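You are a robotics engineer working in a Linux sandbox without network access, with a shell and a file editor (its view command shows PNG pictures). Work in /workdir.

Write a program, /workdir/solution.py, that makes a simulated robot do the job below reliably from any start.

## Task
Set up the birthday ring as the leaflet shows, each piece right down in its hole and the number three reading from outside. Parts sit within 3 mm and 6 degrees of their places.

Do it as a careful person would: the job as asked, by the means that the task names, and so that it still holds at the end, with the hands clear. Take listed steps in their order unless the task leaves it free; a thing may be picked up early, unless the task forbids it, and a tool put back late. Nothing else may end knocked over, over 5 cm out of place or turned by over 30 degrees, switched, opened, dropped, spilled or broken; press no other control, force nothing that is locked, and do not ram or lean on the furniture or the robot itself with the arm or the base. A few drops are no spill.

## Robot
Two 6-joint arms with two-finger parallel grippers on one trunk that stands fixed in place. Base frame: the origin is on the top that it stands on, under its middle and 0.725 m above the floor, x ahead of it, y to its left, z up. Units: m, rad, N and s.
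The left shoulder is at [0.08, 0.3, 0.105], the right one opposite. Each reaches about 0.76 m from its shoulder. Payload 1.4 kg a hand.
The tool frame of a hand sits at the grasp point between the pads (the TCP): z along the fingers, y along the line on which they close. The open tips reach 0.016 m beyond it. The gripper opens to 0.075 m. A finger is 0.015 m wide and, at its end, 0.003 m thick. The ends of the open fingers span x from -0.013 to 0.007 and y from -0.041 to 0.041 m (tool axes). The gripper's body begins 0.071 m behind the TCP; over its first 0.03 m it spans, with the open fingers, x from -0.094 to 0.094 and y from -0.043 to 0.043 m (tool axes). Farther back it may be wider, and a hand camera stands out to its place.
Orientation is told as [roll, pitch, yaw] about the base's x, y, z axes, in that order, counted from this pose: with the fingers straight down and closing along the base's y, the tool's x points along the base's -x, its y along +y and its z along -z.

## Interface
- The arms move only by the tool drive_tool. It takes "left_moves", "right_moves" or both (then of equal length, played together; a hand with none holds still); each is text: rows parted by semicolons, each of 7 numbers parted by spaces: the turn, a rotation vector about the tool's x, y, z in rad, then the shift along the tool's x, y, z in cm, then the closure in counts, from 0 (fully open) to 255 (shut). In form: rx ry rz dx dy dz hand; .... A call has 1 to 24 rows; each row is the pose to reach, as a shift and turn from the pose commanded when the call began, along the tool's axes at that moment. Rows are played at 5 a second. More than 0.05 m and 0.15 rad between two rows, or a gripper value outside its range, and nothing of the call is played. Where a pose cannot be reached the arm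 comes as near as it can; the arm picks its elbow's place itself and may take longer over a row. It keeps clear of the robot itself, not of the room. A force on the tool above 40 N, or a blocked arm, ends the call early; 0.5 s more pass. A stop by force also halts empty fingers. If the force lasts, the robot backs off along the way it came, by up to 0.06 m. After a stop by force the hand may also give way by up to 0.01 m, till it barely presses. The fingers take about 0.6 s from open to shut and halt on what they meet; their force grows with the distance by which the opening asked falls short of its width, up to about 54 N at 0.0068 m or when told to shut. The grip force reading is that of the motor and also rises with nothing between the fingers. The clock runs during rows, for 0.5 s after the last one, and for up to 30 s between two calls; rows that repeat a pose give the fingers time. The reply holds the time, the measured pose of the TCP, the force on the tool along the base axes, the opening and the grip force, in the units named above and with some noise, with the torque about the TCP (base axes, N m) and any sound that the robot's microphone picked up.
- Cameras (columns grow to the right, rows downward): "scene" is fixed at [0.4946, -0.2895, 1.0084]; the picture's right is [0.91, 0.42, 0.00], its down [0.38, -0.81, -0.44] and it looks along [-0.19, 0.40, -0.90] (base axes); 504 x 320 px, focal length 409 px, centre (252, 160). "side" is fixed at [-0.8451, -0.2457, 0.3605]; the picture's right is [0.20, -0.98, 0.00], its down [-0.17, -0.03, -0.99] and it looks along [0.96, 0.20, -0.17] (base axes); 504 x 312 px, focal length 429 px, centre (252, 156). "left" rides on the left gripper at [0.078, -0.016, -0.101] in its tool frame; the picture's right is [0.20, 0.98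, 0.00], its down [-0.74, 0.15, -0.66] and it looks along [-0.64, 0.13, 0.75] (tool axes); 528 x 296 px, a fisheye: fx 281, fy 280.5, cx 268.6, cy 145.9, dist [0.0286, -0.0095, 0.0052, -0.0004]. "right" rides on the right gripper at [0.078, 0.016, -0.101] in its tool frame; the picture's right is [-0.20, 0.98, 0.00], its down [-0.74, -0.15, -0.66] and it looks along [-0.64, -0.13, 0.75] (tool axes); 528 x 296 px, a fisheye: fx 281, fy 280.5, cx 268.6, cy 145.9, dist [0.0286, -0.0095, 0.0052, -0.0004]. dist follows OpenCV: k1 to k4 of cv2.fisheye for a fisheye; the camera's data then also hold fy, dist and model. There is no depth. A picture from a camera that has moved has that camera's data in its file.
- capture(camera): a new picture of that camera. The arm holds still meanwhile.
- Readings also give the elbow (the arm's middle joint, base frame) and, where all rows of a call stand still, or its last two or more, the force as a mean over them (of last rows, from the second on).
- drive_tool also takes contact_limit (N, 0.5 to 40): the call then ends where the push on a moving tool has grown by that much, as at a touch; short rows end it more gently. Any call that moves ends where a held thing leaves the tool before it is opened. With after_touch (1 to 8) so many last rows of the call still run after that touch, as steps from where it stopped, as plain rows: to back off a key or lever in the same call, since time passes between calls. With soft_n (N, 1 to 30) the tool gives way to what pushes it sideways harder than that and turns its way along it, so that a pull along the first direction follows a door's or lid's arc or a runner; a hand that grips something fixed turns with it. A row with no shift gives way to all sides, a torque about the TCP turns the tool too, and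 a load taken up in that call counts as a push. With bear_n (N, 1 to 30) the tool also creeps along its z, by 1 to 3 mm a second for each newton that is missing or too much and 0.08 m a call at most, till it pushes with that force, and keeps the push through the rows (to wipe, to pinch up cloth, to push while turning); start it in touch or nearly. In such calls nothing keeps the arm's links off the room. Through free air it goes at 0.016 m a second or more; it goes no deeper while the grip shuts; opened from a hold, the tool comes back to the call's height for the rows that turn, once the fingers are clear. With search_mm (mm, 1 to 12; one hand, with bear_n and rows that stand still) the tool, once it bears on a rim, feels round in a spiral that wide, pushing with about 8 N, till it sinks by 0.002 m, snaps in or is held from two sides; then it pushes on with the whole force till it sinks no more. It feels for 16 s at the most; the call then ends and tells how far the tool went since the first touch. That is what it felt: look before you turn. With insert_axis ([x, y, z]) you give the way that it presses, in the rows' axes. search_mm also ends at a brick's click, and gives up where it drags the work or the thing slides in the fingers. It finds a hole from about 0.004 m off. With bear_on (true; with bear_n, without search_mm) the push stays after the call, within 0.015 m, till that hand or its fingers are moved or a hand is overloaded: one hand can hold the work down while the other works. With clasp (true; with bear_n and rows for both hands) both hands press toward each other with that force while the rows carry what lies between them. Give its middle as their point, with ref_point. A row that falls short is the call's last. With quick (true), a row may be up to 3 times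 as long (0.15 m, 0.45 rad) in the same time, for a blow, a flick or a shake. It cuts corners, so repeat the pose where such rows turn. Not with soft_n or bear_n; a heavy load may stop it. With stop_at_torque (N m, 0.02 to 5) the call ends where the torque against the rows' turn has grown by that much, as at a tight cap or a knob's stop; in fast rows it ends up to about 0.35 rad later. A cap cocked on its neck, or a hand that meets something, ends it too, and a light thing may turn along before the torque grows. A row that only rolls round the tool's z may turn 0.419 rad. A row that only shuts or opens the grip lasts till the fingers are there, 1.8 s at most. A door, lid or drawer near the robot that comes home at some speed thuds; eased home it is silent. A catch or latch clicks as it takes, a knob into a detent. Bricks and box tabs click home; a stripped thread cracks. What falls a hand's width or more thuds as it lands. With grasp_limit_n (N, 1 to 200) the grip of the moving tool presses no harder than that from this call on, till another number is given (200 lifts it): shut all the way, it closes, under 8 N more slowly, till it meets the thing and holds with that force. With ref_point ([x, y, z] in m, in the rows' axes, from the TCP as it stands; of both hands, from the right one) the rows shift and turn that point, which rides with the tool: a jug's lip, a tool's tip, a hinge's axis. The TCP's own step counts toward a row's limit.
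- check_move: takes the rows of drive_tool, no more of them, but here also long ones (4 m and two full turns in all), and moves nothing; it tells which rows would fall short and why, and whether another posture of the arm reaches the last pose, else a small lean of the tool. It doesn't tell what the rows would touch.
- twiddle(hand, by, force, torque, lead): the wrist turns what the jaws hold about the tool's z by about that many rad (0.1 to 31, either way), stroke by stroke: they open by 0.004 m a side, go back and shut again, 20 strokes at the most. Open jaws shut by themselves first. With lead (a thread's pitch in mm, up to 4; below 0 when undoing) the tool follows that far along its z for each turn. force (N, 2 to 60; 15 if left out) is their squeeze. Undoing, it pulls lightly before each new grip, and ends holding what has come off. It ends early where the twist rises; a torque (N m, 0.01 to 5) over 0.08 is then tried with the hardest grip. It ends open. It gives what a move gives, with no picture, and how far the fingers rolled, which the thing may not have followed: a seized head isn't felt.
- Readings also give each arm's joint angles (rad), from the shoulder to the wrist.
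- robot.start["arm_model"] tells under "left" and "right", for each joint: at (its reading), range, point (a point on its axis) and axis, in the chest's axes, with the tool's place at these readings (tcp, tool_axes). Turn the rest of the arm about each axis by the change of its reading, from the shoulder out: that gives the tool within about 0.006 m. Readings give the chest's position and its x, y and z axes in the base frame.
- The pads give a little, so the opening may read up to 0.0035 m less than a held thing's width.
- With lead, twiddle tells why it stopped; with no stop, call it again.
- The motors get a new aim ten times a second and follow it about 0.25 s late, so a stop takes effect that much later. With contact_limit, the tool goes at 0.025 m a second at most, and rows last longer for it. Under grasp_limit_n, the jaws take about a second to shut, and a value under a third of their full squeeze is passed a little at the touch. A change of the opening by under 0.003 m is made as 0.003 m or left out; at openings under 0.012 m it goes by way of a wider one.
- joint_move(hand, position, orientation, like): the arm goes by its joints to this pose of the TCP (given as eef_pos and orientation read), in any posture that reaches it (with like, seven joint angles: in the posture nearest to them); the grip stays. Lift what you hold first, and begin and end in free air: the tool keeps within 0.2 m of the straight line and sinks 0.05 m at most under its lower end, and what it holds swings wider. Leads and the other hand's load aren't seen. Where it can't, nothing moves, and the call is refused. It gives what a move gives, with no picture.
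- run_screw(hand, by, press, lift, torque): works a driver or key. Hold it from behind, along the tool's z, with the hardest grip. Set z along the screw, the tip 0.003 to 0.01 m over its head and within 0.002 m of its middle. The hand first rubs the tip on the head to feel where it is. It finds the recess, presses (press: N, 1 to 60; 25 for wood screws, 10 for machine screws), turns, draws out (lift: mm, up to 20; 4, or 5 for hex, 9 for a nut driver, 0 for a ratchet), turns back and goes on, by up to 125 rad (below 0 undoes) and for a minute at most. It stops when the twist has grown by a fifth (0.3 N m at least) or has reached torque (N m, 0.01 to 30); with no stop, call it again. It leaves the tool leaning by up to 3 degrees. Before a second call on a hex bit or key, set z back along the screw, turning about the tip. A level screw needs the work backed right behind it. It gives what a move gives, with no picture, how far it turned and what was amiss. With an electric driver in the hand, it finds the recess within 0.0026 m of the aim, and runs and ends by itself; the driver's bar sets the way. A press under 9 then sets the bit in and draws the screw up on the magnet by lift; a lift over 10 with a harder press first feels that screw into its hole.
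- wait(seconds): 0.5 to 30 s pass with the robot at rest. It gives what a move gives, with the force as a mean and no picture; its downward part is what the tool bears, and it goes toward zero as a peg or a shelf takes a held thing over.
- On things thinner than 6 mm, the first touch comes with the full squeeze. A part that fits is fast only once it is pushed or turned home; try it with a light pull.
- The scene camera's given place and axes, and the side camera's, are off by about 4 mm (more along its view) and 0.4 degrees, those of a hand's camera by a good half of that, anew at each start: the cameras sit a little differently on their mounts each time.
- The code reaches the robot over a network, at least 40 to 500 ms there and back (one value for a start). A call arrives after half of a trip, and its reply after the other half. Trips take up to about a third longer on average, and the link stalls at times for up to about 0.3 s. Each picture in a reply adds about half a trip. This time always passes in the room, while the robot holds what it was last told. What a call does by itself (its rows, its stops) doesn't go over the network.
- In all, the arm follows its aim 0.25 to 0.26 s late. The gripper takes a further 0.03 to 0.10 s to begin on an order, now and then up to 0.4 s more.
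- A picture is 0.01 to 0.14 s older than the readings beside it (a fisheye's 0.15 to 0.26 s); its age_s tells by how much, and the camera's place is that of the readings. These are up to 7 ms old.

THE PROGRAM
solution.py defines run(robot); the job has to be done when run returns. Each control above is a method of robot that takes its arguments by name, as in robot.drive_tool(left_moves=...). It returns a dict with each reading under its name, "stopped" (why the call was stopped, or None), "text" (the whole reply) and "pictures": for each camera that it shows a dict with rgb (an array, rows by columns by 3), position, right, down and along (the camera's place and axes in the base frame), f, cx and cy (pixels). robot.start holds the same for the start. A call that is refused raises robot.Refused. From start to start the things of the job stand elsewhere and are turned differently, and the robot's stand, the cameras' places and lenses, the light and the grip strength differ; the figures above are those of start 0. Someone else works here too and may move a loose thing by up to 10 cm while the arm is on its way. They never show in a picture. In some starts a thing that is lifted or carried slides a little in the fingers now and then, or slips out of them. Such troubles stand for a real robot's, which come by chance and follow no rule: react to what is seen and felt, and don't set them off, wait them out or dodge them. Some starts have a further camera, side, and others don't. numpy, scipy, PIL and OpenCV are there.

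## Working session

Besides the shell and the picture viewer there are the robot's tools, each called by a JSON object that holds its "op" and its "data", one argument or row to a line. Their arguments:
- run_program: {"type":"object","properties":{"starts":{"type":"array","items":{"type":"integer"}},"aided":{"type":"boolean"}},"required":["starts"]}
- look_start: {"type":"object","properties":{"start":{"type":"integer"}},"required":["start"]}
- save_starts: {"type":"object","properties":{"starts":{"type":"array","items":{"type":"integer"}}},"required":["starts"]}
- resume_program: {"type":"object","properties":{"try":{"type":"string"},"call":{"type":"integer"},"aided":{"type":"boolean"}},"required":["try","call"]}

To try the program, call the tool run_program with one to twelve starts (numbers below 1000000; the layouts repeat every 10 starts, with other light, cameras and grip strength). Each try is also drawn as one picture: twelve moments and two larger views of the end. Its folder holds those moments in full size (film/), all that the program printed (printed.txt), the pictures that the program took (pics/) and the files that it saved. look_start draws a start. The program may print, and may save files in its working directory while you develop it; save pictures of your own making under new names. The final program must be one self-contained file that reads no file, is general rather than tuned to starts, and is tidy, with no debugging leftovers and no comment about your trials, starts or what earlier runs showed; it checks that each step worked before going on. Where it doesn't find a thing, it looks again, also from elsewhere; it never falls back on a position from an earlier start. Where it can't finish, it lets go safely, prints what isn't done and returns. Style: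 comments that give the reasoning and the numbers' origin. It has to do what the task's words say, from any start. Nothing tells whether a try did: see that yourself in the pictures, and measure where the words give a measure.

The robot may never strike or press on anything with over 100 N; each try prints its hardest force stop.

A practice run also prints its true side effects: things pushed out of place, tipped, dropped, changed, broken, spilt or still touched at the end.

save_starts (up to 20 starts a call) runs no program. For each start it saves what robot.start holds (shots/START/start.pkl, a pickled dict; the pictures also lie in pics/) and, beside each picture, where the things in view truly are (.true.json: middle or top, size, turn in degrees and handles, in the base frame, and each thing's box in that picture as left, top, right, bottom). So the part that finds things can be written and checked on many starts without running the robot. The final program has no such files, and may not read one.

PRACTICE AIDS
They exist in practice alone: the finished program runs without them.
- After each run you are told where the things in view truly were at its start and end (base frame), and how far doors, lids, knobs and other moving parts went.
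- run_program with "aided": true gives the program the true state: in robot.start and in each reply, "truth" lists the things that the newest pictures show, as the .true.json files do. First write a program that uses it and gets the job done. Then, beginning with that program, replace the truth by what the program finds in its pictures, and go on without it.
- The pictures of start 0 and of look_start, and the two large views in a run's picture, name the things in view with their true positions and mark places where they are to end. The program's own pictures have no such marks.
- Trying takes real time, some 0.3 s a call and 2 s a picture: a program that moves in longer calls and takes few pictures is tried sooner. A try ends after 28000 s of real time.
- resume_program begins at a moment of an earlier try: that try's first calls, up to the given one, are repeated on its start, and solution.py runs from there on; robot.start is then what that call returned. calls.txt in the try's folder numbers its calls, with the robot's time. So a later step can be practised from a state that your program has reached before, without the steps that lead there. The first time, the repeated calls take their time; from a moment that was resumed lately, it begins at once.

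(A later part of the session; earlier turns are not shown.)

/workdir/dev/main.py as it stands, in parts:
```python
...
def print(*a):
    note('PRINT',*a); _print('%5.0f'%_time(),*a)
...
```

{"op": "run_program", "data": {
  "starts": [76,72,204,63]
}}

```text
start 76: the program ran to its end; ended at 1319 s after 649 calls; force stops 0; side effects: none; picture: runs/033_start76/film.png
truly, at the start (base frame, m): birthday ring middle [0.293, 0.098, 0.01], turned -140.0 degrees; candle holder middle [0.464, 0.347, 0.02], turned -36.0 degrees; red birthday candle middle [0.466, 0.212, 0.051], turned -36.0 degrees; candle holder middle [0.432, 0.303, 0.02], turned -36.0 degrees; yellow birthday candle middle [0.529, 0.3, 0.051], turned -36.0 degrees; candle holder middle [0.401, 0.259, 0.02], turned -36.0 degrees; blue birthday candle middle [0.498, 0.256, 0.051], turned -36.0 degrees; wooden number three middle [0.099, -0.089, 0.043], turned -138.0 degrees; wooden fir tree middle [0.14, -0.051, 0.04], turned -138.0 degrees; wooden toadstool middle [0.06, -0.124, 0.037], turned -138.0 degrees; candle tray middle [0.465, 0.279, 0.009], turned -126.0 degrees; figure tray middle [0.1, -0.087, 0.009], turned -138.0 degrees; birthday ring leaflet middle [0.563, -0.09, 0.133], turned -131.0 degrees
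truly, at the end (base frame, m): birthday ring middle [0.304, 0.141, 0.01], turned -133.0 degrees; candle holder middle [0.366, 0.083, 0.02], turned -73.0 degrees; red birthday candle middle [0.468, 0.213, 0.051], turned -35.0 degrees; candle holder middle [0.434, 0.303, 0.02], turned -35.0 degrees; yellow birthday candle middle [0.367, 0.084, 0.056], turned -75.0 degrees; candle holder middle [0.402, 0.259, 0.02], turned -35.0 degrees; blue birthday candle middle [0.499, 0.257, 0.051], turned -35.0 degrees; wooden number three middle [0.241, 0.198, 0.043], turned -133.0 degrees; wooden fir tree middle [0.141, -0.052, 0.04], turned -137.0 degrees; wooden toadstool middle [0.385, 0.166, 0.037], turned -59.0 degrees; candle tray middle [0.466, 0.28, 0.009], turned -125.0 degrees; figure tray middle [0.101, -0.088, 0.009], turned -137.0 degrees; birthday ring leaflet middle [0.563, -0.09, 0.133], turned -131.0 degrees
 1319 The birthday ring is set up.

start 72: the program ran to its end; ended at 1039 s after 622 calls; force stops 0; side effects: none; picture: runs/033_start72/film.png
truly, at the start (base frame, m): birthday ring middle [0.257, 0.083, 0.01], turned -135.0 degrees; candle holder middle [0.461, 0.359, 0.02], turned -31.0 degrees; red birthday candle middle [0.474, 0.225, 0.051], turned -31.0 degrees; candle holder middle [0.433, 0.313, 0.02], turned -31.0 degrees; yellow birthday candle middle [0.529, 0.318, 0.051], turned -31.0 degrees; candle holder middle [0.405, 0.266, 0.02], turned -31.0 degrees; blue birthday candle middle [0.502, 0.272, 0.051], turned -31.0 degrees; wooden number three middle [0.108, -0.087, 0.043], turned -134.0 degrees; wooden fir tree middle [0.147, -0.047, 0.04], turned -134.0 degrees; wooden toadstool middle [0.071,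 -0.125, 0.037], turned -134.0 degrees; candle tray middle [0.467, 0.292, 0.009], turned -121.0 degrees; figure tray middle [0.109, -0.086, 0.009], turned -134.0 degrees; birthday ring leaflet middle [0.57, -0.084, 0.133], turned -130.0 degrees
truly, at the end (base frame, m): birthday ring middle [0.259, 0.083, 0.01], turned -136.0 degrees; candle holder middle [0.462, 0.36, 0.02], turned -31.0 degrees; red birthday candle middle [0.476, 0.226, 0.051], turned -31.0 degrees; candle holder middle [0.435, 0.313, 0.02], turned -31.0 degrees; yellow birthday candle middle [0.319, 0.023, 0.056], turned -85.0 degrees; candle holder middle [0.319, 0.023, 0.02], turned -85.0 degrees; blue birthday candle middle [0.503, 0.273, 0.051], turned -31.0 degrees; wooden number three middle [0.199, 0.143, 0.043], turned -134.0 degrees; wooden fir tree middle [0.146, -0.047, 0.04], turned -134.0 degrees; wooden toadstool middle [0.342, 0.105, 0.037], turned -71.0 degrees; figure tray middle [0.109, -0.086, 0.009], turned -134.0 degrees; candle tray middle [0.469, 0.293, 0.009], turned -121.0 degrees; birthday ring leaflet middle [0.57, -0.084, 0.133], turned -130.0 degrees
 1039 The birthday ring is set up.

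start 204: the program ran to its end; ended at 1123 s after 667 calls; force stops 0; side effects: none; picture: runs/033_start204/film.png
truly, at the start (base frame, m): birthday ring middle [0.276, -0.212, 0.01], turned -90.0 degrees; candle holder middle [0.23, 0.15, 0.02], turned 1.0 degrees; red birthday candle middle [0.313, 0.044, 0.051], turned 1.0 degrees; candle holder middle [0.232, 0.096, 0.02], turned 1.0 degrees; yellow birthday candle middle [0.31, 0.152, 0.051], turned 1.0 degrees; candle holder middle [0.233, 0.042, 0.02], turned 1.0 degrees; blue birthday candle middle [0.311, 0.098, 0.051], turned 1.0 degrees; wooden number three middle [0.289, -0.443, 0.043], turned -87.0 degrees; wooden fir tree middle [0.286, -0.387, 0.04], turned -87.0 degrees; wooden toadstool middle [0.292, -0.495, 0.037], turned -87.0 degrees; figure tray middle [0.289, -0.441, 0.009], turned -87.0 degrees; birthday ring leaflet middle [0.607, -0.171, 0.133], turned -91.0 degrees; candle tray middle [0.272, 0.097, 0.009], turned -89.0 degrees
truly, at the end (base frame, m): birthday ring middle [0.271, -0.215, 0.01], turned -95.0 degrees; candle holder middle [0.231, 0.151, 0.02], turned 1.0 degrees; red birthday candle middle [0.313, 0.045, 0.051], turned 1.0 degrees; candle holder middle [0.232, 0.097, 0.02], turned 1.0 degrees; yellow birthday candle middle [0.355, -0.221, 0.056], turned -46.0 degrees; candle holder middle [0.355, -0.221, 0.02], turned -76.0 degrees; blue birthday candle middle [0.312, 0.099, 0.051], turned 1.0 degrees; wooden number three middle [0.186, -0.21, 0.043], turned -93.0 degrees; wooden fir tree middle [0.289, -0.388, 0.04], turned -86.0 degrees; wooden toadstool middle [0.319, -0.145, 0.037], turned -23.0 degrees; figure tray middle [0.292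, -0.442, 0.009], turned -86.0 degrees; candle tray middle [0.272, 0.098, 0.009], turned -89.0 degrees; birthday ring leaflet middle [0.607, -0.171, 0.133], turned -91.0 degrees
 1123 The birthday ring is set up.

start 63: the program ran to its end; ended at 1401 s after 721 calls; force stops 0; side effects: none; picture: runs/033_start63/film.png
truly, at the start (base frame, m): birthday ring middle [0.287, 0.081, 0.01], turned -133.0 degrees; candle holder middle [0.482, 0.351, 0.02], turned -51.0 degrees; red birthday candle middle [0.448, 0.221, 0.051], turned -51.0 degrees; candle holder middle [0.44, 0.317, 0.02], turned -51.0 degrees; yellow birthday candle middle [0.533, 0.288, 0.051], turned -51.0 degrees; candle holder middle [0.398, 0.283, 0.02], turned -51.0 degrees; blue birthday candle middle [0.491, 0.254, 0.051], turned -51.0 degrees; wooden number three middle [0.11, -0.083, 0.043], turned -128.0 degrees; wooden fir tree middle [0.144, -0.039, 0.04], turned -128.0 degrees; wooden toadstool middle [0.078, -0.124, 0.037], turned -128.0 degrees; candle tray middle [0.465, 0.286, 0.009], turned -141.0 degrees; figure tray middle [0.111, -0.081, 0.009], turned -128.0 degrees; birthday ring leaflet middle [0.56, -0.089, 0.133], turned -132.0 degrees
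truly, at the end (base frame, m): birthday ring middle [0.289, 0.085, 0.01], turned -134.0 degrees; candle holder middle [0.484, 0.351, 0.02], turned -51.0 degrees; red birthday candle middle [0.45, 0.221, 0.051], turned -51.0 degrees; candle holder middle [0.35, 0.026, 0.02], turned -90.0 degrees; yellow birthday candle middle [0.35, 0.025, 0.056], turned -91.0 degrees; candle holder middle [0.4, 0.283, 0.02], turned -51.0 degrees; blue birthday candle middle [0.492, 0.254, 0.051], turned -51.0 degrees; wooden number three middle [0.227, 0.144, 0.043], turned -136.0 degrees; wooden fir tree middle [0.144, -0.04, 0.04], turned -127.0 degrees; wooden toadstool middle [0.371, 0.108, 0.037], turned -74.0 degrees; figure tray middle [0.111, -0.083, 0.009], turned -127.0 degrees; candle tray middle [0.467, 0.286, 0.009], turned -141.0 degrees; birthday ring leaflet middle [0.56, -0.089, 0.133], turned -132.0 degrees
  802 Trouble: the number three has turned in the fingers and is put down to be taken anew
 1401 The birthday ring is set up.
```

```bash
cd /workdir && python3 dev/final.py; for s in 76 72 63 204; do echo == $s; python3 - $s <<'E'
import sys,re
row=''
for l in open(f'/workdir/runs/033_start{sys.argv[1]}/notes.txt'):
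    w=l.split()
    if len(w)<2: continue
    if w[1]=='pullout': row=w[0]+' '+w[-1]
    elif row:
        if w[1]=='way': row+=' '+w[2]
        if w[1] in('twisted','lowered'): row+=' '+re.sub(' +',' ',' '.join(w[2:]))
        if w[1]=='BINDS': row+=' BINDS'
        if w[1]=='ring': print(row,'RING',' '.join(w[3:])); row=''
E
done
```

```text
1813 lines
== 76
103 holder new [ -0.3 0.1 -12.1] [-0.7 -0.4 -2.4] [-2.1 -0.8 3.9] [ 5.2 -3.6 -0.6] RING [ 0.1 -4.2 -1.5] [ 0.3 -0. -0. ]
159 holder new [ 1.2 -0.1 -12. ] [ 5.2 -4.6 0. ] [2.8 0.7 4.5] [-0.3 1.5 -2.6] RING [ 0.1 -6.1 -0.4] [-0.4 -0.3 -0.3]
294 toadstool new [ -1. -0.2 -12.9] [ 1.9 -1.8 -1.1] [-1.6 0.2 4. ] [-1.9 2.7 -2.2] RING [ 0.4 -3.7 0.4] [0.5 0.1 0.2]
347 toadstool new [ 0.8 -0.8 -10.9] [ 2.9 -1.1 -0.6] [ 2. -0.3 3.1] [ 3.6 -2. -0.5] RING [ 0.4 -2.5 0.7] [-0. -0.1 -0.6]
476 three old [ -0.5 1.2 -13. ] [-2.4 3.1 -2.2] RING [-2.7 -5.5 0.4] [-0.6 0.3 -0.6]
530 three new [ -0.3 2.8 -12.3] [-3.6 1.4 -4. ] [-1. 1.2 4.7] [-3.1 2. -2.4] RING [ 0.9 -3.6 -2.2] [-0.5 -0.7 -0.2]
595 three old [ 1.4 4.3 -13.3] [-2.9 0.3 -2.5] RING [ 2.1 -5.7 -1.5] [-0.5 -0.7 0.1]
651 three new [ 0.4 3.3 -13.3] [-3.8 0.8 -3. ] [-0.6 1.4 4.3] [-2. 1.8 -1.8] RING [ 1.1 -2.8 -1.9] [-0.5 -0.7 -0.7]
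714 three old [ 2.5 5.8 -13.9] [-4.1 1.5 -4.4] BINDS [ 1.2 4.3 -5.4] [ 0.2 0.8 22.4] RING [ 7.6 -11.9 -1.7] [-0.6 -0.7 2.6]
783 three new [ 0.4 2.7 -11.8] [ 1.4 -2. -0.7] [-1. 1.8 5.1] [ 1.7 -0.6 -0.5] RING [-0.1 -3.1 -1.9] [-0.4 -0.6 0.3]
849 three old [ 2.3 5.8 -13.3] [ 1.4 -1.9 -3.1] BINDS [ 0.5 7.5 -6.4] [-1. 0.1 23.4] RING [ 8.1 -13.9 -1.3] [-0.5 -0.6 3.7]
919 three new [ 1.2 3.8 -13.1] [-3. -0.5 -3.6] [-0.1 2.9 3. ] [-0.7 -1.1 -2.6] RING [ 0.9 -3.8 -1.7] [-0.5 -0.5 -0.5]
980 three old [ 2.4 4.6 -13. ] [-2.1 0.6 -3.3] BINDS [ 1.8 4.2 -4.1] [-0.6 0.6 20.6] RING [ 5.1 -10.2 -1.8] [-0.5 -0.7 2.2]
1050 three new [ -1.6 2.2 -12. ] [-3.1 0.7 -2.5] [-2.3 0.5 3.9] [-0.6 -0.3 -1.7] RING [ 0.7 -1.7 -2. ] [-0.6 -0.6 -0.1]
1191 candle new [ 0. 1.3 -20.2] [ 3. -1.7 -1.1] [1. 1.5 3.2] [ 4.9 -3.6 0.8] RING [ 1. -5. -0.1] [-0.3 -0.5 0.1]
1247 candle new [ -0.8 0.3 -21.2] [ 3.6 -2. -0.2] [1.7 0.2 3.4] [ 5. -3.1 -0.3] RING [ 0.8 -4.3 -0. ] [-0.4 -0.6 0.1]
== 72
78 holder new [ 1.9 -1.5 -11.8] [ 5.5 -5.5 -0.3] [ 3.7 -0.9 4.3] [ 3.8 -3.9 -0.9] RING [ 1.3 -0.3 -0.1] [ 0.4 -0.4 -0.5]
121 holder new [ 0.9 -1.1 -11.7] [ 5.4 -5.7 -0.8] [ 2.1 -1.1 4.5] [ 4.9 -4.2 0.5] RING [ 2.4 -1.2 -0.3] [ 0. -0.6 -0.5]
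226 toadstool new [ 1. -0.1 -11.1] [ 6.1 -3.3 0. ] [ 2.7 -1.1 5. ] [ 4.6 -3.1 0.4] RING [ 1.9 -0.9 0.8] [-0.2 -0. -0.7]
268 toadstool new [ 1.3 -0.3 -10.9] [ 5.1 -3.3 -0.4] [ 3.3 -0.7 3.6] [-1.5 1.2 -2.9] RING [ 1.4 -0.9 0.5] [ 0.2 -0.2 -0.6]
384 three old [ -2.4 0.5 -11.5] [-4.6 2. -2.3] RING [ 2.2 -4.9 -0.4] [-0.8 -0.3 0.2]
430 three new [ 0.1 1.2 -10.2] [-2.7 2.5 -2.2] [0.9 1.7 4.6] [ 0.8 -1. -1.8] RING [ 0.7 -4.5 -0.1] [-0.5 -0.3 0.1]
481 three old [ 1.5 1.1 -10.7] [-1. -1.6 -1.7] RING [ 0.6 -2.6 0.1] [-0.5 -0.3 -0.1]
526 three new [ 0.3 -0.2 -10.2] [ 3.4 -3.4 2. ] [ 0.4 -0.7 4.5] [-0.4 -2.6 -1.6] RING [ 2. -3.9 -0.6] [-0.6 -0.3 -0.1]
577 three old [ 0.4 1.4 -10.4] [ 2.3 -1.9 -0.3] RING [ 0.2 -3.7 0.5] [-0.4 -0.2 -0.1]
624 three new [ -1.7 0.8 -10.6] [-3.1 1. -1.9] [-1.6 -0.2 4.7] [ 1.6 -0.8 -1.1] RING [ 2. -3.5 -0.3] [-0.8 -0.4 0.2]
676 three old [ 0.4 2. -10.2] [ 0. -0.8 -0.6] RING [-0.4 -4.8 0.3] [-0.5 -0.1 0.1]
722 three new [ 1.7 1.6 -10.5] [ 2.9 -2.7 0.4] [1.5 3. 5.2] [ 2.7 -1.8 0.5] RING [-0.5 -1.9 0.7] [-0.7 0.1 -0.3]
774 three old [ -0.9 0.8 -11.4] [-2.9 -1.4 -1.4] RING [ 2. -3.9 -0.9] [-0.7 -0.4 0.1]
821 three new [ -2.1 1.4 -10.4] [-0.6 -1.5 -1.1] [-1.6 -0.3 4.9] [ 3.1 -3.6 0.9] RING [ 2.4 -3.4 -0.3] [-0.9 -0.5 -0. ]
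939 candle new [ 0.7 0.9 -20.9] [ 4.8 -5.9 0.4] [2.8 1.9 3.6] [-1.1 1.6 -3.6] RING [ 2.1 -0.9 0.2] [ 0.3 -0.9 0. ]
982 candle new [ 0.3 1.3 -20.4] [ 3.9 -4.6 0.7] [2.6 1.2 3. ] [ 0. 0. -4.4] RING [ 1.7 -2. 0.1] [ 0. -0.8 0. ]
== 63
94 holder new [ 1.4 -0.8 -11.2] [ 5. -5. 0.] [ 2.2 -0.2 4.9] [ 4.6 -3.3 -0.3] RING [ 0.6 0.7 -0.9] [ 0.4 -0.2 -0.3]
145 holder new [ 1. -0.1 -10.3] [ 0.3 0.5 -1.6] [2. 0.9 4.3] [ 0.2 0.1 -1.3] RING [ 1.1 -0.2 -0.9] [ 0. -0.3 -0.1]
260 toadstool new [ 1. -0.5 -10.8] [ 5. -3.2 0. ] [2.6 0.6 4.2] [ 3.7 -1.2 -1.2] RING [-0.3 -0.5 0.8] [ 0.1 -0.1 -0.4]
308 toadstool new [ 0.7 -0.2 -11.3] [ 5.4 -2.7 -1.6] [1.6 1.3 3.8] [ 0.8 -2. -3.6] RING [0. 1.7 0.3] [ 0.3 -0.2 -0.6]
433 three old [ -1.2 -0.8 -11.6] [-4.4 0.9 -2.9] RING [ 1.5 -4. -1.3] [-0.3 -0.3 0.1]
590 three new [-0.5 0.9 -7.6] [ 3.7 -1. -2.2] [-1.6 1.6 5.5] [ 1.3 -1.1 -1. ] RING [ 0.1 -1.8 -0.7] [-0.3 -0.4 -0.2]
650 three old [ 1.5 -0. -8.9] [-2.1 2.5 -1.3] RING [ 1.8 -3.3 -1.6] [-0.4 -0.3 -0. ]
704 three new [-0.9 1.5 -9.5] [ 4.6 -1.8 -0.8] [-1.4 3. 5.3] [ 0.7 -1.1 -0.9] RING [ 0.2 -3.8 -0.3] [-0.4 -0.2 0. ]
876 three old [ -0.3 0.9 -11.8] [-1. 2.8 -2.7] RING [ 0.9 -4.4 -1. ] [-0.3 -0.3 -0.4]
934 three new [ -0.1 0.6 -11.6] [-1.8 5.2 -3.4] [-2.7 1.4 4.7] [ 0.2 0.1 -3.3] RING [ 1.2 -4.3 -0.5] [-0.3 -0.4 -0.2]
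991 three old [ -0.2 -0.6 -10.7] [-2.4 0.8 -2. ] RING [ 1.4 -4.3 -1.3] [-0.3 -0.3 0.1]
1043 three new [ 0.1 1.8 -12.1] [-1.8 1.4 -0.9] [0.4 2.4 5.3] [-1. 3. -2.5] RING [ 0.5 -4.3 -0.3] [-0.3 -0.3 -0.3]
1106 three old [ -0.4 1.6 -11.9] [-1.6 0.3 -1.6] RING [-0. -5.1 -0.2] [-0.4 -0.3 -0.5]
1159 three new [ -0.9 1.9 -11.4] [-3.1 3.3 -1.4] [-1.9 2.7 4.7] [-1.2 0.3 -3.1] RING [ 0.3 -4.8 -0.3] [-0.4 -0.3 -0.8]
1287 candle new [ 1.3 1.4 -20.7] [ 5.6 -4.8 0.4] [4.8 1.9 3.2] [ 0.9 -0.4 -2.1] RING [ 1.2 0.9 -0.9] [ 0.3 -0.6 -0.1]
1336 candle new [ 1.7 0.2 -20.4] [ 5.2 -4.1 -0.3] [4.4 2.9 3.3] [ 1.9 -2.7 -1.7] RING [ 1.1 2. -1.1] [ 0.3 -0.6 -0.5]
== 204
89 holder new [ 0.8 0.5 -12.8] [ 4. 1.2 -0.1] [1.9 1.8 3.5] [-0.5 1.4 -3.4] RING [0.8 1. 1. ] [ 0.4 -0.2 0.1]
134 holder new [ -1.6 0.5 -11. ] [4.5 2.1 0.1] [-2.1 -0.4 3.8] [ 1.1 0.2 -2.6] RING [0.5 0.9 2.7] [ 0.4 -0.4 -0. ]
242 toadstool new [ -0.1 -0.5 -13.1] [ 3.9 3.6 -0.2] [2. 0.9 4.7] [-2.7 -0.6 -3.1] RING [0.4 2.5 0.3] [ 0.6 -0.1 0.1]
291 toadstool new [ 0.7 -0.3 -12.8] [ 2.9 2.1 -0.7] [ 1.5 -0.4 4.1] [ 2.4 1.5 -2.1] RING [0.3 2.9 0.6] [ 0.7 -0.2 0. ]
403 three old [ -0.9 0.4 -12. ] [ 0.5 -1. -2.9] RING [-1.4 -1.7 0. ] [-0.3 0.2 0.1]
448 three new [ -0.4 0.4 -10.7] [-0.9 -3.7 -2.5] [-0.6 -0.3 4.3] [-1.4 1.3 -3. ] RING [-1.7 -0.5 -0.1] [-0.2 0.2 -0.2]
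497 three old [ -0.6 0.7 -11.6] [-2.2 -2.5 -3. ] RING [-1.4 -1.6 -0.3] [-0.2 0.2 0.1]
540 three new [ 0.3 0.5 -12.1] [-1.3 -2.4 -2.9] [-1.3 -0.6 6.3] [-1. -0.5 -2.8] RING [-1. -1.3 -0.1] [-0.2 0.2 -0.7]
589 three old [ 1.1 0.9 -12.6] [ 1.5 -1.1 -2.9] BINDS [ 0.5 -1. -7.6] [-0.9 -1.9 0.8] RING [-0.7 -2. 0.1] [-0.4 0.3 -0.8]
642 three new [ -1. 0.8 -11.2] [ 0.3 -2. -2.5] [-0.4 0.2 5.3] [ 0.2 -0.9 -2. ] RING [-1.4 -0.7 -0.3] [-0.1 0.1 -0.1]
691 three old [ -0.7 1.1 -10.6] [ 1.6 -1.5 -3.6] BINDS [-4. 0.9 -2.5] [ 0.1 -0.1 22.3] RING [ 5. 0.9 -0.1] [-0.1 0.1 0.3]
748 three new [ -1.3 1.2 -10.2] [-0.8 -0.5 -2.4] [-0.6 -0.4 4.9] [ 1.8 -0.5 -2.5] RING [-0.8 -1.6 -0.3] [-0.1 0.2 0.6]
798 three old [ 0.2 1.2 -12.3] [-0.9 -3. -2.8] RING [-0.7 -1.1 -0.8] [-0.2 0.1 -0.9]
846 three new [ 2.5 1.6 -11.3] [ 1.4 0.1 -2.3] [-2.3 -1.1 6.6] [ 0. -0.4 -1.8] RING [-1.8 1.3 -0.3] [-0.1 0.1 -3.8]
1008 candle new [ -1.7 0.9 -18.2] [4.8 1.3 0.9] [-4.8 1.3 5.9] [-0.8 -0.3 -4. ] RING [2.4 2.6 2.2] [-0.1 -1.6 0.5]
1056 candle new [ -3.3 1.1 -20.3] [4.4 1.1 1.1] [-6.1 1.2 6.8] [-1.9 -0.5 -2.6] RING [1.1 3.8 1.6] [-0.3 -1.8 0.4]
```

```bash
cd /workdir && python3 dev/final.py && cp solution.py final_034.py && diff final_029.py solution.py; grep -n -i "truth\|pickle\|open(\|trial\|earlier run" solution.py; python3 -c "import solution"
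```

```text
1813 lines
1245c1245,1246
< AIMS = [(0.8, 0), (0.8, 0), (-0.4, 0), (0.8, -1.2), (0.8, 1.2), (2, 0), (-0.4, -1.2), (-0.4, 1.2)]
---
> # The low edge dips in from 0 to 2.4 mm: first the middle of that, then round it, for the camera's error.
> AIMS = [(1.2, 0), (1.2, 0), (2.4, 0), (0, 0), (1.2, -1.2), (1.2, 1.2), (3.2, 0), (-0.8, 0)]
1597c1598
<         so it binds and would lift the ring. Lean the hand back by that angle."""
---
>         so it binds and would lift the ring. Lean the hand back by that angle, and twist it out."""
1602a1604,1626
>         self.twisting(foot + 0.004 * UP, np.r_[foot[:2], 0.006], (cocked, cocked), rows=20)
> 
>     def ring_lies(self):
>         """Does a close picture show the ring on the table, where it was or dragged a little? That puts
>         over half its outline on edges; a ring that hangs 3 cm higher, under a third."""
>         view, steps = self.look(), span(0.012, 0.006)
>         fits = (self.table.fit_ring(view, guess) for guess in grid(self.table.ring, steps, steps))
>         return any(share > 0.45 and (view.pose @ ring)[2, 3] < 0.01 for ring, _, share in fits)
> 
>     def lift_off(self):
>         """Rise with what is in the fingers; true if it has come free. A peg that binds in its hole
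>         takes the ring along. Back on the table the ring mostly slides off it, so the way down ends
>         short of pressing. A piece that stays fast three times is left in its hole."""
>         start = self.arm.pose()
>         may_bind = self.held is not None and self.mouth is not None and self.is_deep(0.003, aside=0.015)
>         for _ in range(3):
>             self.draw_out()
>             if not may_bind or self.ring_lies():
>                 return True
>             for height in (0.012, 0.004):
>                 self.arm.follow(shifted(start, height * UP))
>             self.ease()
>         return False
1637c1661,1662
<             self.draw_out()
---
>             if not self.lift_off():
>                 return
1736,1737c1761,1763
<         if self.arm.pose()[2, 3] < 0.1:
<             self.draw_out()
---
>         if self.arm.pose()[2, 3] < 0.1 and not self.lift_off():
>             self.table.done.append((self.kind, self.hole))
>             self.release()
```

{"op": "run_program", "data": {
  "starts": [300,301,302,303,304,305,306,307,308,309,314,316]
}}

```text
start 300: the program ran to its end; ended at 585 s after 427 calls; force stops 0; side effects: none; picture: runs/034_start300/film.png
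truly, at the start (base frame, m): birthday ring middle [0.311, 0.101, 0.01], turned -128.0 degrees; candle holder middle [0.48, 0.353, 0.02], turned -45.0 degrees; red birthday candle middle [0.46, 0.22, 0.051], turned -45.0 degrees; candle holder middle [0.442, 0.315, 0.02], turned -45.0 degrees; yellow birthday candle middle [0.537, 0.296, 0.051], turned -45.0 degrees; candle holder middle [0.404, 0.276, 0.02], turned -45.0 degrees; blue birthday candle middle [0.499, 0.258, 0.051], turned -45.0 degrees; wooden number three middle [0.103, -0.084, 0.043], turned -136.0 degrees; wooden fir tree middle [0.143, -0.044, 0.04], turned -136.0 degrees; wooden toadstool middle [0.066, -0.12, 0.037], turned -136.0 degrees; candle tray middle [0.47, 0.286, 0.009], turned -135.0 degrees; birthday ring leaflet middle [0.505, -0.162, 0.133], turned -133.0 degrees; figure tray middle [0.104, -0.082, 0.009], turned -136.0 degrees
truly, at the end (base frame, m): birthday ring middle [0.313, 0.102, 0.01], turned -129.0 degrees; candle holder middle [0.327, 0.186, 0.02], turned -64.0 degrees; red birthday candle middle [0.234, 0.072, 0.056], turned -115.0 degrees; candle holder middle [0.379, 0.049, 0.02], turned -29.0 degrees; yellow birthday candle middle [0.379, 0.049, 0.056], turned -91.0 degrees; candle holder middle [0.234, 0.072, 0.02], turned -115.0 degrees; blue birthday candle middle [0.327, 0.187, 0.056], turned -62.0 degrees; wooden number three middle [0.246, 0.155, 0.043], turned -130.0 degrees; wooden fir tree middle [0.299, 0.019, 0.04], turned -69.0 degrees; wooden toadstool middle [0.392, 0.133, 0.037], turned -64.0 degrees; birthday ring leaflet middle [0.505, -0.162, 0.133], turned -133.0 degrees; candle tray middle [0.471, 0.287, 0.009], turned -135.0 degrees;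 figure tray middle [0.105, -0.083, 0.009], turned -135.0 degrees
Trouble: the candle holder is no longer where it was
The birthday ring is set up.

start 301: the program ran to its end; ended at 692 s after 407 calls; force stops 0; side effects: none; picture: runs/034_start301/film.png
truly, at the start (base frame, m): birthday ring middle [0.308, 0.127, 0.01], turned -140.0 degrees; candle holder middle [0.515, 0.388, 0.02], turned -45.0 degrees; red birthday candle middle [0.496, 0.255, 0.051], turned -45.0 degrees; candle holder middle [0.477, 0.35, 0.02], turned -45.0 degrees; yellow birthday candle middle [0.572, 0.332, 0.051], turned -45.0 degrees; candle holder middle [0.439, 0.312, 0.02], turned -45.0 degrees; blue birthday candle middle [0.534, 0.293, 0.051], turned -45.0 degrees; wooden number three middle [0.137, -0.047, 0.043], turned -135.0 degrees; wooden fir tree middle [0.176, -0.008, 0.04], turned -135.0 degrees; wooden toadstool middle [0.1, -0.084, 0.037], turned -135.0 degrees; candle tray middle [0.506, 0.322, 0.009], turned -135.0 degrees; birthday ring leaflet middle [0.487, -0.151, 0.133], turned -133.0 degrees; figure tray middle [0.138, -0.046, 0.009], turned -135.0 degrees
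truly, at the end (base frame, m): birthday ring middle [0.307, 0.125, 0.01], turned -138.0 degrees; candle holder middle [0.364, 0.062, 0.02], turned -95.0 degrees; red birthday candle middle [0.223, 0.108, 0.056], turned -127.0 degrees; candle holder middle [0.223, 0.108, 0.02], turned -95.0 degrees; yellow birthday candle middle [0.364, 0.062, 0.056], turned -96.0 degrees; candle holder middle [0.333, 0.206, 0.02], turned -72.0 degrees; blue birthday candle middle [0.333, 0.207, 0.056], turned -63.0 degrees; wooden number three middle [0.249, 0.187, 0.043], turned -138.0 degrees; wooden fir tree middle [0.28, 0.045, 0.04], turned -62.0 degrees; wooden toadstool middle [0.39, 0.143, 0.037], turned -66.0 degrees; birthday ring leaflet middle [0.487, -0.151, 0.133], turned -133.0 degrees; candle tray middle [0.51, 0.322, 0.009], turned -135.0 degrees
The birthday ring is set up.

start 302: the program ran to its end; ended at 833 s after 474 calls; force stops 0; side effects: none; picture: runs/034_start302/film.png
truly, at the start (base frame, m): birthday ring middle [0.257, 0.083, 0.01], turned -135.0 degrees; candle holder middle [0.461, 0.359, 0.02], turned -31.0 degrees; red birthday candle middle [0.474, 0.225, 0.051], turned -31.0 degrees; candle holder middle [0.433, 0.313, 0.02], turned -31.0 degrees; yellow birthday candle middle [0.529, 0.318, 0.051], turned -31.0 degrees; candle holder middle [0.405, 0.266, 0.02], turned -31.0 degrees; blue birthday candle middle [0.502, 0.272, 0.051], turned -31.0 degrees; wooden number three middle [0.108, -0.087, 0.043], turned -134.0 degrees; wooden fir tree middle [0.147, -0.047, 0.04], turned -134.0 degrees; wooden toadstool middle [0.071, -0.125, 0.037], turned -134.0 degrees; candle tray middle [0.467, 0.292,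 0.009], turned -121.0 degrees; figure tray middle [0.109, -0.086, 0.009], turned -134.0 degrees; birthday ring leaflet middle [0.57, -0.084, 0.133], turned -130.0 degrees
truly, at the end (base frame, m): birthday ring middle [0.256, 0.085, 0.01], turned -138.0 degrees; candle holder middle [0.282, 0.166, 0.02], turned -54.0 degrees; red birthday candle middle [0.174, 0.067, 0.056], turned -140.0 degrees; candle holder middle [0.314, 0.022, 0.02], turned -91.0 degrees; yellow birthday candle middle [0.314, 0.022, 0.056], turned -91.0 degrees; candle holder middle [0.173, 0.067, 0.02], turned -74.0 degrees; blue birthday candle middle [0.282, 0.167, 0.056], turned -57.0 degrees; wooden number three middle [0.198, 0.147, 0.043], turned -137.0 degrees; wooden fir tree middle [0.23, 0.004, 0.04], turned -79.0 degrees; wooden toadstool middle [0.339, 0.103, 0.037], turned -71.0 degrees; figure tray middle [0.108, -0.087, 0.009], turned -134.0 degrees; candle tray middle [0.473, 0.293, 0.009], turned -121.0 degrees; birthday ring leaflet middle [0.57, -0.084, 0.133], turned -130.0 degrees
The birthday ring is set up.

start 303: the program ran to its end; ended at 568 s after 399 calls; force stops 0; side effects: none; picture: runs/034_start303/film.png
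truly, at the start (base frame, m): birthday ring middle [0.287, 0.081, 0.01], turned -133.0 degrees; candle holder middle [0.482, 0.351, 0.02], turned -51.0 degrees; red birthday candle middle [0.448, 0.221, 0.051], turned -51.0 degrees; candle holder middle [0.44, 0.317, 0.02], turned -51.0 degrees; yellow birthday candle middle [0.533, 0.288, 0.051], turned -51.0 degrees; candle holder middle [0.398, 0.283, 0.02], turned -51.0 degrees; blue birthday candle middle [0.491, 0.254, 0.051], turned -51.0 degrees; wooden number three middle [0.11, -0.083, 0.043], turned -128.0 degrees; wooden fir tree middle [0.144, -0.039, 0.04], turned -128.0 degrees; wooden toadstool middle [0.078, -0.124, 0.037], turned -128.0 degrees; candle tray middle [0.465, 0.286, 0.009], turned -141.0 degrees; figure tray middle [0.111, -0.081, 0.009], turned -128.0 degrees; birthday ring leaflet middle [0.56, -0.089, 0.133], turned -132.0 degrees
truly, at the end (base frame, m): birthday ring middle [0.285, 0.082, 0.01], turned -132.0 degrees; candle holder middle [0.302, 0.165, 0.02], turned -83.0 degrees; red birthday candle middle [0.204, 0.056, 0.056], turned -138.0 degrees; candle holder middle [0.349, 0.025, 0.02], turned -93.0 degrees; yellow birthday candle middle [0.349, 0.026, 0.056], turned -93.0 degrees; candle holder middle [0.204, 0.055, 0.02], turned -105.0 degrees; blue birthday candle middle [0.302, 0.166, 0.056], turned -74.0 degrees; wooden number three middle [0.22, 0.137, 0.043], turned -133.0 degrees; wooden fir tree middle [0.267, -0.001, 0.04], turned -68.0 degrees; wooden toadstool middle [0.366, 0.109, 0.037], turned -63.0 degrees; figure tray middle [0.112, -0.085, 0.009], turned -128.0 degrees; candle tray middle [0.468, 0.286, 0.009], turned -141.0 degrees; birthday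 ring leaflet middle [0.56, -0.089, 0.133], turned -132.0 degrees
truly, parts that move: brown carton front bottom flap turns from 90 (shut) to 0 (open) degrees: 0 at the start, 0 to 0 on the way, 0 at the end
The birthday ring is set up.

start 304: the program ran to its end; ended at 713 s after 435 calls; force stops 0; side effects: none; picture: runs/034_start304/film.png
truly, at the start (base frame, m): birthday ring middle [0.276, -0.212, 0.01], turned -90.0 degrees; candle holder middle [0.23, 0.15, 0.02], turned 1.0 degrees; red birthday candle middle [0.313, 0.044, 0.051], turned 1.0 degrees; candle holder middle [0.232, 0.096, 0.02], turned 1.0 degrees; yellow birthday candle middle [0.31, 0.152, 0.051], turned 1.0 degrees; candle holder middle [0.233, 0.042, 0.02], turned 1.0 degrees; blue birthday candle middle [0.311, 0.098, 0.051], turned 1.0 degrees; wooden number three middle [0.289, -0.443, 0.043], turned -87.0 degrees; wooden fir tree middle [0.286, -0.387, 0.04], turned -87.0 degrees; wooden toadstool middle [0.292, -0.495, 0.037], turned -87.0 degrees; figure tray middle [0.289, -0.441, 0.009], turned -87.0 degrees; birthday ring leaflet middle [0.607, -0.171, 0.133], turned -91.0 degrees; candle tray middle [0.272, 0.097, 0.009], turned -89.0 degrees
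truly, at the end (base frame, m): birthday ring middle [0.275, -0.212, 0.01], turned -90.0 degrees; candle holder middle [0.232, -0.138, 0.02], turned -36.0 degrees; red birthday candle middle [0.233, -0.286, 0.056], turned -95.0 degrees; candle holder middle [0.361, -0.211, 0.02], turned -53.0 degrees; yellow birthday candle middle [0.361, -0.211, 0.056], turned -55.0 degrees; candle holder middle [0.233, -0.286, 0.02], turned -77.0 degrees; blue birthday candle middle [0.232, -0.138, 0.056], turned -8.0 degrees; wooden number three middle [0.19, -0.214, 0.043], turned -88.0 degrees; wooden fir tree middle [0.318, -0.285, 0.04], turned -12.0 degrees; wooden toadstool middle [0.317, -0.138, 0.037], turned -15.0 degrees; figure tray middle [0.292, -0.442, 0.009], turned -87.0 degrees; candle tray middle [0.272, 0.102, 0.009], turned -88.0 degrees; birthday ring leaflet middle [0.607, -0.171, 0.133], turned -91.0 degrees
truly, parts that move: brown carton left wall turns from 90 (shut) to 0 (open) degrees: 2 at the start, 2 to 2 on the way, 2 at the end; brown carton left bottom flap turns from 90 (shut) to 0 (open) degrees: 0 at the start, 0 to 0 on the way, 0 at the end; brown carton front bottom flap turns from 90 (shut) to 0 (open) degrees: 0 at the start, 0 to 0 on the way, 0 at the end; brown carton back wall turns from 90 (shut) to 0 (open) degrees: 178 at the start, 178 to 178 on the way, 178 at the end; brown carton back bottom flap turns from 90 (shut) to 0 (open) degrees: 0 at the start, 0 to 0 on the way, 0 at the end
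The birthday ring is set up.

start 305: the program ran to its end; ended at 573 s after 398 calls; force stops 0; side effects: none; picture: runs/034_start305/film.png
truly, at the start (base frame, m): birthday ring middle [0.347, 0.14, 0.01], turned -134.0 degrees; candle holder middle [0.515, 0.398, 0.02], turned -46.0 degrees; red birthday candle middle [0.494, 0.266, 0.051], turned -46.0 degrees; candle holder middle [0.476, 0.361, 0.02], turned -46.0 degrees; yellow birthday candle middle [0.571, 0.341, 0.051], turned -46.0 degrees; candle holder middle [0.438, 0.323, 0.02], turned -46.0 degrees; blue birthday candle middle [0.532, 0.304, 0.051], turned -46.0 degrees; wooden number three middle [0.122, -0.076, 0.043], turned -138.0 degrees; wooden fir tree middle [0.164, -0.038, 0.04], turned -138.0 degrees; wooden toadstool middle [0.084, -0.111, 0.037], turned -138.0 degrees; birthday ring leaflet middle [0.495, -0.165, 0.133], turned -128.0 degrees; candle tray middle [0.504, 0.332, 0.009], turned -136.0 degrees; figure tray middle [0.124, -0.074, 0.009], turned -138.0 degrees
truly, at the end (base frame, m): birthday ring middle [0.347, 0.139, 0.01], turned -134.0 degrees; candle holder middle [0.367, 0.222, 0.02], turned -68.0 degrees; red birthday candle middle [0.265, 0.115, 0.056], turned -119.0 degrees; candle holder middle [0.408, 0.08, 0.02], turned -70.0 degrees; yellow birthday candle middle [0.408, 0.08, 0.056], turned -101.0 degrees; candle holder middle [0.265, 0.115, 0.02], turned -87.0 degrees; blue birthday candle middle [0.367, 0.222, 0.056], turned -60.0 degrees; wooden number three middle [0.284, 0.197, 0.043], turned -134.0 degrees; wooden fir tree middle [0.326, 0.057, 0.04], turned -57.0 degrees; wooden toadstool middle [0.428, 0.163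, 0.037], turned -63.0 degrees; birthday ring leaflet middle [0.495, -0.165, 0.133], turned -128.0 degrees; candle tray middle [0.509, 0.332, 0.009], turned -135.0 degrees; figure tray middle [0.122, -0.077, 0.009], turned -138.0 degrees
The birthday ring is set up.

start 306: the program ran to its end; ended at 714 s after 427 calls; force stops 0; side effects: none; picture: runs/034_start306/film.png
truly, at the start (base frame, m): birthday ring middle [0.293, 0.098, 0.01], turned -140.0 degrees; candle holder middle [0.464, 0.347, 0.02], turned -36.0 degrees; red birthday candle middle [0.466, 0.212, 0.051], turned -36.0 degrees; candle holder middle [0.432, 0.303, 0.02], turned -36.0 degrees; yellow birthday candle middle [0.529, 0.3, 0.051], turned -36.0 degrees; candle holder middle [0.401, 0.259, 0.02], turned -36.0 degrees; blue birthday candle middle [0.498, 0.256, 0.051], turned -36.0 degrees; wooden number three middle [0.099, -0.089, 0.043], turned -138.0 degrees; wooden fir tree middle [0.14, -0.051, 0.04], turned -138.0 degrees; wooden toadstool middle [0.06, -0.124, 0.037], turned -138.0 degrees; candle tray middle [0.465, 0.279, 0.009], turned -126.0 degrees; figure tray middle [0.1, -0.087, 0.009], turned -138.0 degrees; birthday ring leaflet middle [0.563, -0.09, 0.133], turned -131.0 degrees
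truly, at the end (base frame, m): birthday ring middle [0.294, 0.098, 0.01], turned -140.0 degrees; candle holder middle [0.323, 0.178, 0.02], turned -84.0 degrees; red birthday candle middle [0.211, 0.083, 0.056], turned -137.0 degrees; candle holder middle [0.349, 0.033, 0.02], turned -88.0 degrees; yellow birthday candle middle [0.349, 0.033, 0.056], turned -88.0 degrees; candle holder middle [0.211, 0.083, 0.02], turned -81.0 degrees; blue birthday candle middle [0.323, 0.178, 0.056], turned -55.0 degrees; wooden number three middle [0.238, 0.162, 0.043], turned -141.0 degrees; wooden fir tree middle [0.265, 0.018, 0.04], turned -75.0 degrees; wooden toadstool middle [0.377, 0.113, 0.037], turned -57.0 degrees; figure tray middle [0.101, -0.089, 0.009], turned -138.0 degrees; candle tray middle [0.469, 0.281, 0.009], turned -125.0 degrees; birthday ring leaflet middle [0.563, -0.09, 0.133], turned -131.0 degrees
The birthday ring is set up.

start 307: the program ran to its end; ended at 753 s after 439 calls; force stops 0; side effects: none; picture: runs/034_start307/film.png
truly, at the start (base frame, m): birthday ring middle [0.332, 0.14, 0.01], turned -140.0 degrees; candle holder middle [0.523, 0.4, 0.02], turned -47.0 degrees; red birthday candle middle [0.498, 0.268, 0.051], turned -47.0 degrees; candle holder middle [0.483, 0.363, 0.02], turned -47.0 degrees; yellow birthday candle middle [0.577, 0.341, 0.051], turned -47.0 degrees; candle holder middle [0.444, 0.326, 0.02], turned -47.0 degrees; blue birthday candle middle [0.538, 0.304, 0.051], turned -47.0 degrees; wooden number three middle [0.122, -0.074, 0.043], turned -144.0 degrees; wooden fir tree middle [0.167, -0.041, 0.04], turned -144.0 degrees; wooden toadstool middle [0.08, -0.104, 0.037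], turned -144.0 degrees; birthday ring leaflet middle [0.508, -0.179, 0.133], turned -137.0 degrees; candle tray middle [0.511, 0.334, 0.009], turned -137.0 degrees; figure tray middle [0.124, -0.073, 0.009], turned -144.0 degrees
truly, at the end (base frame, m): birthday ring middle [0.333, 0.139, 0.01], turned -140.0 degrees; candle holder middle [0.363, 0.218, 0.02], turned -64.0 degrees; red birthday candle middle [0.25, 0.125, 0.056], turned -123.0 degrees; candle holder middle [0.25, 0.125, 0.02], turned -94.0 degrees; yellow birthday candle middle [0.388, 0.074, 0.056], turned -108.0 degrees; candle holder middle [0.388, 0.073, 0.02], turned -76.0 degrees; blue birthday candle middle [0.363, 0.218, 0.056], turned -66.0 degrees; wooden number three middle [0.278, 0.203, 0.043], turned -141.0 degrees; wooden fir tree middle [0.304, 0.059, 0.04], turned -67.0 degrees; wooden toadstool middle [0.417, 0.153, 0.037], turned -69.0 degrees; birthday ring leaflet middle [0.508, -0.179, 0.133], turned -137.0 degrees; candle tray middle [0.516, 0.334, 0.009], turned -136.0 degrees; figure tray middle [0.124, -0.075, 0.009], turned -144.0 degrees
Trouble: the candle holder is no longer where it was
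The birthday ring is set up.

start 308: the program ran to its end; ended at 582 s after 401 calls; force stops 0; side effects: none; picture: runs/034_start308/film.png
truly, at the start (base frame, m): birthday ring middle [0.3, 0.118, 0.01], turned -138.0 degrees; candle holder middle [0.471, 0.36, 0.02], turned -37.0 degrees; red birthday candle middle [0.471, 0.226, 0.051], turned -37.0 degrees; candle holder middle [0.439, 0.317, 0.02], turned -37.0 degrees; yellow birthday candle middle [0.535, 0.312, 0.051], turned -37.0 degrees; candle holder middle [0.407, 0.274, 0.02], turned -37.0 degrees; blue birthday candle middle [0.503, 0.269, 0.051], turned -37.0 degrees; wooden number three middle [0.114, -0.083, 0.043], turned -136.0 degrees; wooden fir tree middle [0.155, -0.044, 0.04], turned -136.0 degrees; wooden toadstool middle [0.077, -0.119, 0.037], turned -136.0 degrees; candle tray middle [0.471, 0.293, 0.009], turned -127.0 degrees; birthday ring leaflet middle [0.495, -0.188, 0.133], turned -134.0 degrees; figure tray middle [0.116, -0.082, 0.009], turned -136.0 degrees
truly, at the end (base frame, m): birthday ring middle [0.3, 0.12, 0.01], turned -137.0 degrees; candle holder middle [0.325, 0.201, 0.02], turned -68.0 degrees; red birthday candle middle [0.217, 0.101, 0.056], turned -116.0 degrees; candle holder middle [0.358, 0.057, 0.02], turned -74.0 degrees; yellow birthday candle middle [0.358, 0.057, 0.056], turned -105.0 degrees; candle holder middle [0.217, 0.101, 0.02], turned -92.0 degrees; blue birthday candle middle [0.325, 0.201, 0.056], turned -53.0 degrees; wooden number three middle [0.241, 0.181, 0.043], turned -137.0 degrees; wooden fir tree middle [0.275, 0.038, 0.04], turned -62.0 degrees; wooden toadstool middle [0.383, 0.139,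 0.037], turned -66.0 degrees; birthday ring leaflet middle [0.495, -0.188, 0.133], turned -134.0 degrees; candle tray middle [0.473, 0.293, 0.009], turned -127.0 degrees; figure tray middle [0.116, -0.083, 0.009], turned -136.0 degrees
truly, parts that move: brown carton left bottom flap turns from 90 (shut) to 0 (open) degrees: 0 at the start, 0 to 0 on the way, 0 at the end
The birthday ring is set up.

start 309: the simulator could not run this start; take another

start 314: the program ran to its end; ended at 633 s after 436 calls; force stops 0; side effects: none; picture: runs/034_start314/film.png
truly, at the start (base frame, m): birthday ring middle [0.276, -0.212, 0.01], turned -90.0 degrees; candle holder middle [0.23, 0.15, 0.02], turned 1.0 degrees; red birthday candle middle [0.313, 0.044, 0.051], turned 1.0 degrees; candle holder middle [0.232, 0.096, 0.02], turned 1.0 degrees; yellow birthday candle middle [0.31, 0.152, 0.051], turned 1.0 degrees; candle holder middle [0.233, 0.042, 0.02], turned 1.0 degrees; blue birthday candle middle [0.311, 0.098, 0.051], turned 1.0 degrees; wooden number three middle [0.289, -0.443, 0.043], turned -87.0 degrees; wooden fir tree middle [0.286, -0.387, 0.04], turned -87.0 degrees; wooden toadstool middle [0.292, -0.495, 0.037], turned -87.0 degrees; figure tray middle [0.289, -0.441, 0.009], turned -87.0 degrees; birthday ring leaflet middle [0.607, -0.171, 0.133], turned -91.0 degrees; candle tray middle [0.272, 0.097, 0.009], turned -89.0 degrees
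truly, at the end (base frame, m): birthday ring middle [0.276, -0.212, 0.01], turned -90.0 degrees; candle holder middle [0.232, -0.138, 0.02], turned -32.0 degrees; red birthday candle middle [0.233, -0.286, 0.056], turned -95.0 degrees; candle holder middle [0.361, -0.211, 0.02], turned -45.0 degrees; yellow birthday candle middle [0.361, -0.211, 0.056], turned -44.0 degrees; candle holder middle [0.234, -0.286, 0.02], turned -82.0 degrees; blue birthday candle middle [0.232, -0.138, 0.056], turned -8.0 degrees; wooden number three middle [0.191, -0.214, 0.043], turned -87.0 degrees; wooden fir tree middle [0.319, -0.285, 0.04], turned -12.0 degrees; wooden toadstool middle [0.318, -0.138, 0.037], turned -16.0 degrees; figure tray middle [0.291, -0.442, 0.009], turned -87.0 degrees; candle tray middle [0.272, 0.102, 0.009], turned -88.0 degrees; birthday ring leaflet middle [0.607, -0.171, 0.133], turned -91.0 degrees
The birthday ring is set up.

start 316: the program ran to its end; ended at 667 s after 474 calls; force stops 0; side effects: none; picture: runs/034_start316/film.png
truly, at the start (base frame, m): birthday ring middle [0.293, 0.098, 0.01], turned -140.0 degrees; candle holder middle [0.464, 0.347, 0.02], turned -36.0 degrees; red birthday candle middle [0.466, 0.212, 0.051], turned -36.0 degrees; candle holder middle [0.432, 0.303, 0.02], turned -36.0 degrees; yellow birthday candle middle [0.529, 0.3, 0.051], turned -36.0 degrees; candle holder middle [0.401, 0.259, 0.02], turned -36.0 degrees; blue birthday candle middle [0.498, 0.256, 0.051], turned -36.0 degrees; wooden number three middle [0.099, -0.089, 0.043], turned -138.0 degrees; wooden fir tree middle [0.14, -0.051, 0.04], turned -138.0 degrees; wooden toadstool middle [0.06, -0.124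, 0.037], turned -138.0 degrees; candle tray middle [0.465, 0.279, 0.009], turned -126.0 degrees; figure tray middle [0.1, -0.087, 0.009], turned -138.0 degrees; birthday ring leaflet middle [0.563, -0.09, 0.133], turned -131.0 degrees
truly, at the end (base frame, m): birthday ring middle [0.291, 0.099, 0.01], turned -138.0 degrees; candle holder middle [0.208, 0.081, 0.02], turned -106.0 degrees; red birthday candle middle [0.208, 0.081, 0.056], turned -137.0 degrees; candle holder middle [0.318, 0.179, 0.02], turned -62.0 degrees; yellow birthday candle middle [0.348, 0.036, 0.056], turned -87.0 degrees; candle holder middle [0.348, 0.036, 0.02], turned -98.0 degrees; blue birthday candle middle [0.318, 0.18, 0.056], turned -56.0 degrees; wooden number three middle [0.233, 0.16, 0.043], turned -138.0 degrees; wooden fir tree middle [0.265, 0.018, 0.04], turned -74.0 degrees; wooden toadstool middle [0.375, 0.116, 0.037], turned -56.0 degrees; candle tray middle [0.469, 0.281, 0.009], turned -125.0 degrees; figure tray middle [0.101, -0.088, 0.009], turned -138.0 degrees; birthday ring leaflet middle [0.563, -0.09, 0.133], turned -131.0 degrees
The birthday ring is set up.
```

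```bash
cd /workdir && cmp solution.py runs/034_start300/solution.py && python3 - <<'E'
import numpy as np
# ring x y yaw | three x y yaw | red | tree | yellow | toadstool | blue   (mm, from the run's report)
D={300:[313,102,-129,246,155,-130,234,72,299,19,379,49,392,133,327,187],
301:[307,125,-138,249,187,-138,223,108,280,45,364,62,390,143,333,207],
302:[256,85,-138,198,147,-137,174,67,230,4,314,22,339,103,282,167],
303:[285,82,-132,220,137,-133,204,56,267,-1,349,26,366,109,302,166],
304:[275,-212,-90,190,-214,-88,233,-286,318,-285,361,-211,317,-138,232,-138],
305:[347,139,-134,284,197,-134,265,115,326,57,408,80,428,163,367,222],
306:[294,98,-140,238,162,-141,211,83,265,18,349,33,377,113,323,178],
307:[333,139,-140,278,203,-141,250,125,304,59,388,74,417,153,363,218],
308:[300,120,-137,241,181,-137,217,101,275,38,358,57,383,139,325,201],
314:[276,-212,-90,191,-214,-87,233,-286,319,-285,361,-211,318,-138,232,-138],
316:[291,99,-138,233,160,-138,208,81,265,18,348,36,375,116,318,180]}
for s,d in D.items():
    P=np.array(d[3:5]+d[6:]).reshape(6,2); a=np.radians(d[2]-90+60*np.arange(6))
    e=np.linalg.norm(P-d[:2]-85*np.c_[np.cos(a),np.sin(a)],axis=1)
    C=[l.split() for l in open(f'runs/034_start{s}/calls.txt')]
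    cap=[int(c[0]) for c in C if c[3]=='capture']; g=np.diff(cap)
    tries=sum(1 for i in range(len(g)-2) if g[i] in(5,6) and g[i+1]==3 and g[i+2]>=6)
    print(s,'worst place %.1f mm'%e.max(),'three %d deg'%(d[5]-d[2]),'insertion tries about',tries)
E
ls runs/034_start302/pics | grep png | tail -3; python3 -c "
import cv2,glob
f=sorted(glob.glob('/workdir/runs/034_start302/pics/*left.png'))[-1]
cv2.imwrite('/tmp/end.png',cv2.resize(cv2.imread(f)[::-1,::-1],None,fx=2,fy=2,interpolation=cv2.INTER_CUBIC))"
```

```text
300 worst place 1.3 mm three -1 deg insertion tries about 9
301 worst place 1.6 mm three 0 deg insertion tries about 9
302 worst place 1.6 mm three 1 deg insertion tries about 12
303 worst place 2.6 mm three -1 deg insertion tries about 9
304 worst place 2.0 mm three 2 deg insertion tries about 9
305 worst place 2.1 mm three 0 deg insertion tries about 9
306 worst place 1.8 mm three -1 deg insertion tries about 9
307 worst place 1.3 mm three -1 deg insertion tries about 10
308 worst place 1.6 mm three 0 deg insertion tries about 9
314 worst place 2.0 mm three 3 deg insertion tries about 10
316 worst place 2.4 mm three 0 deg insertion tries about 10
510_left.png
523_left.png
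526_left.png
```

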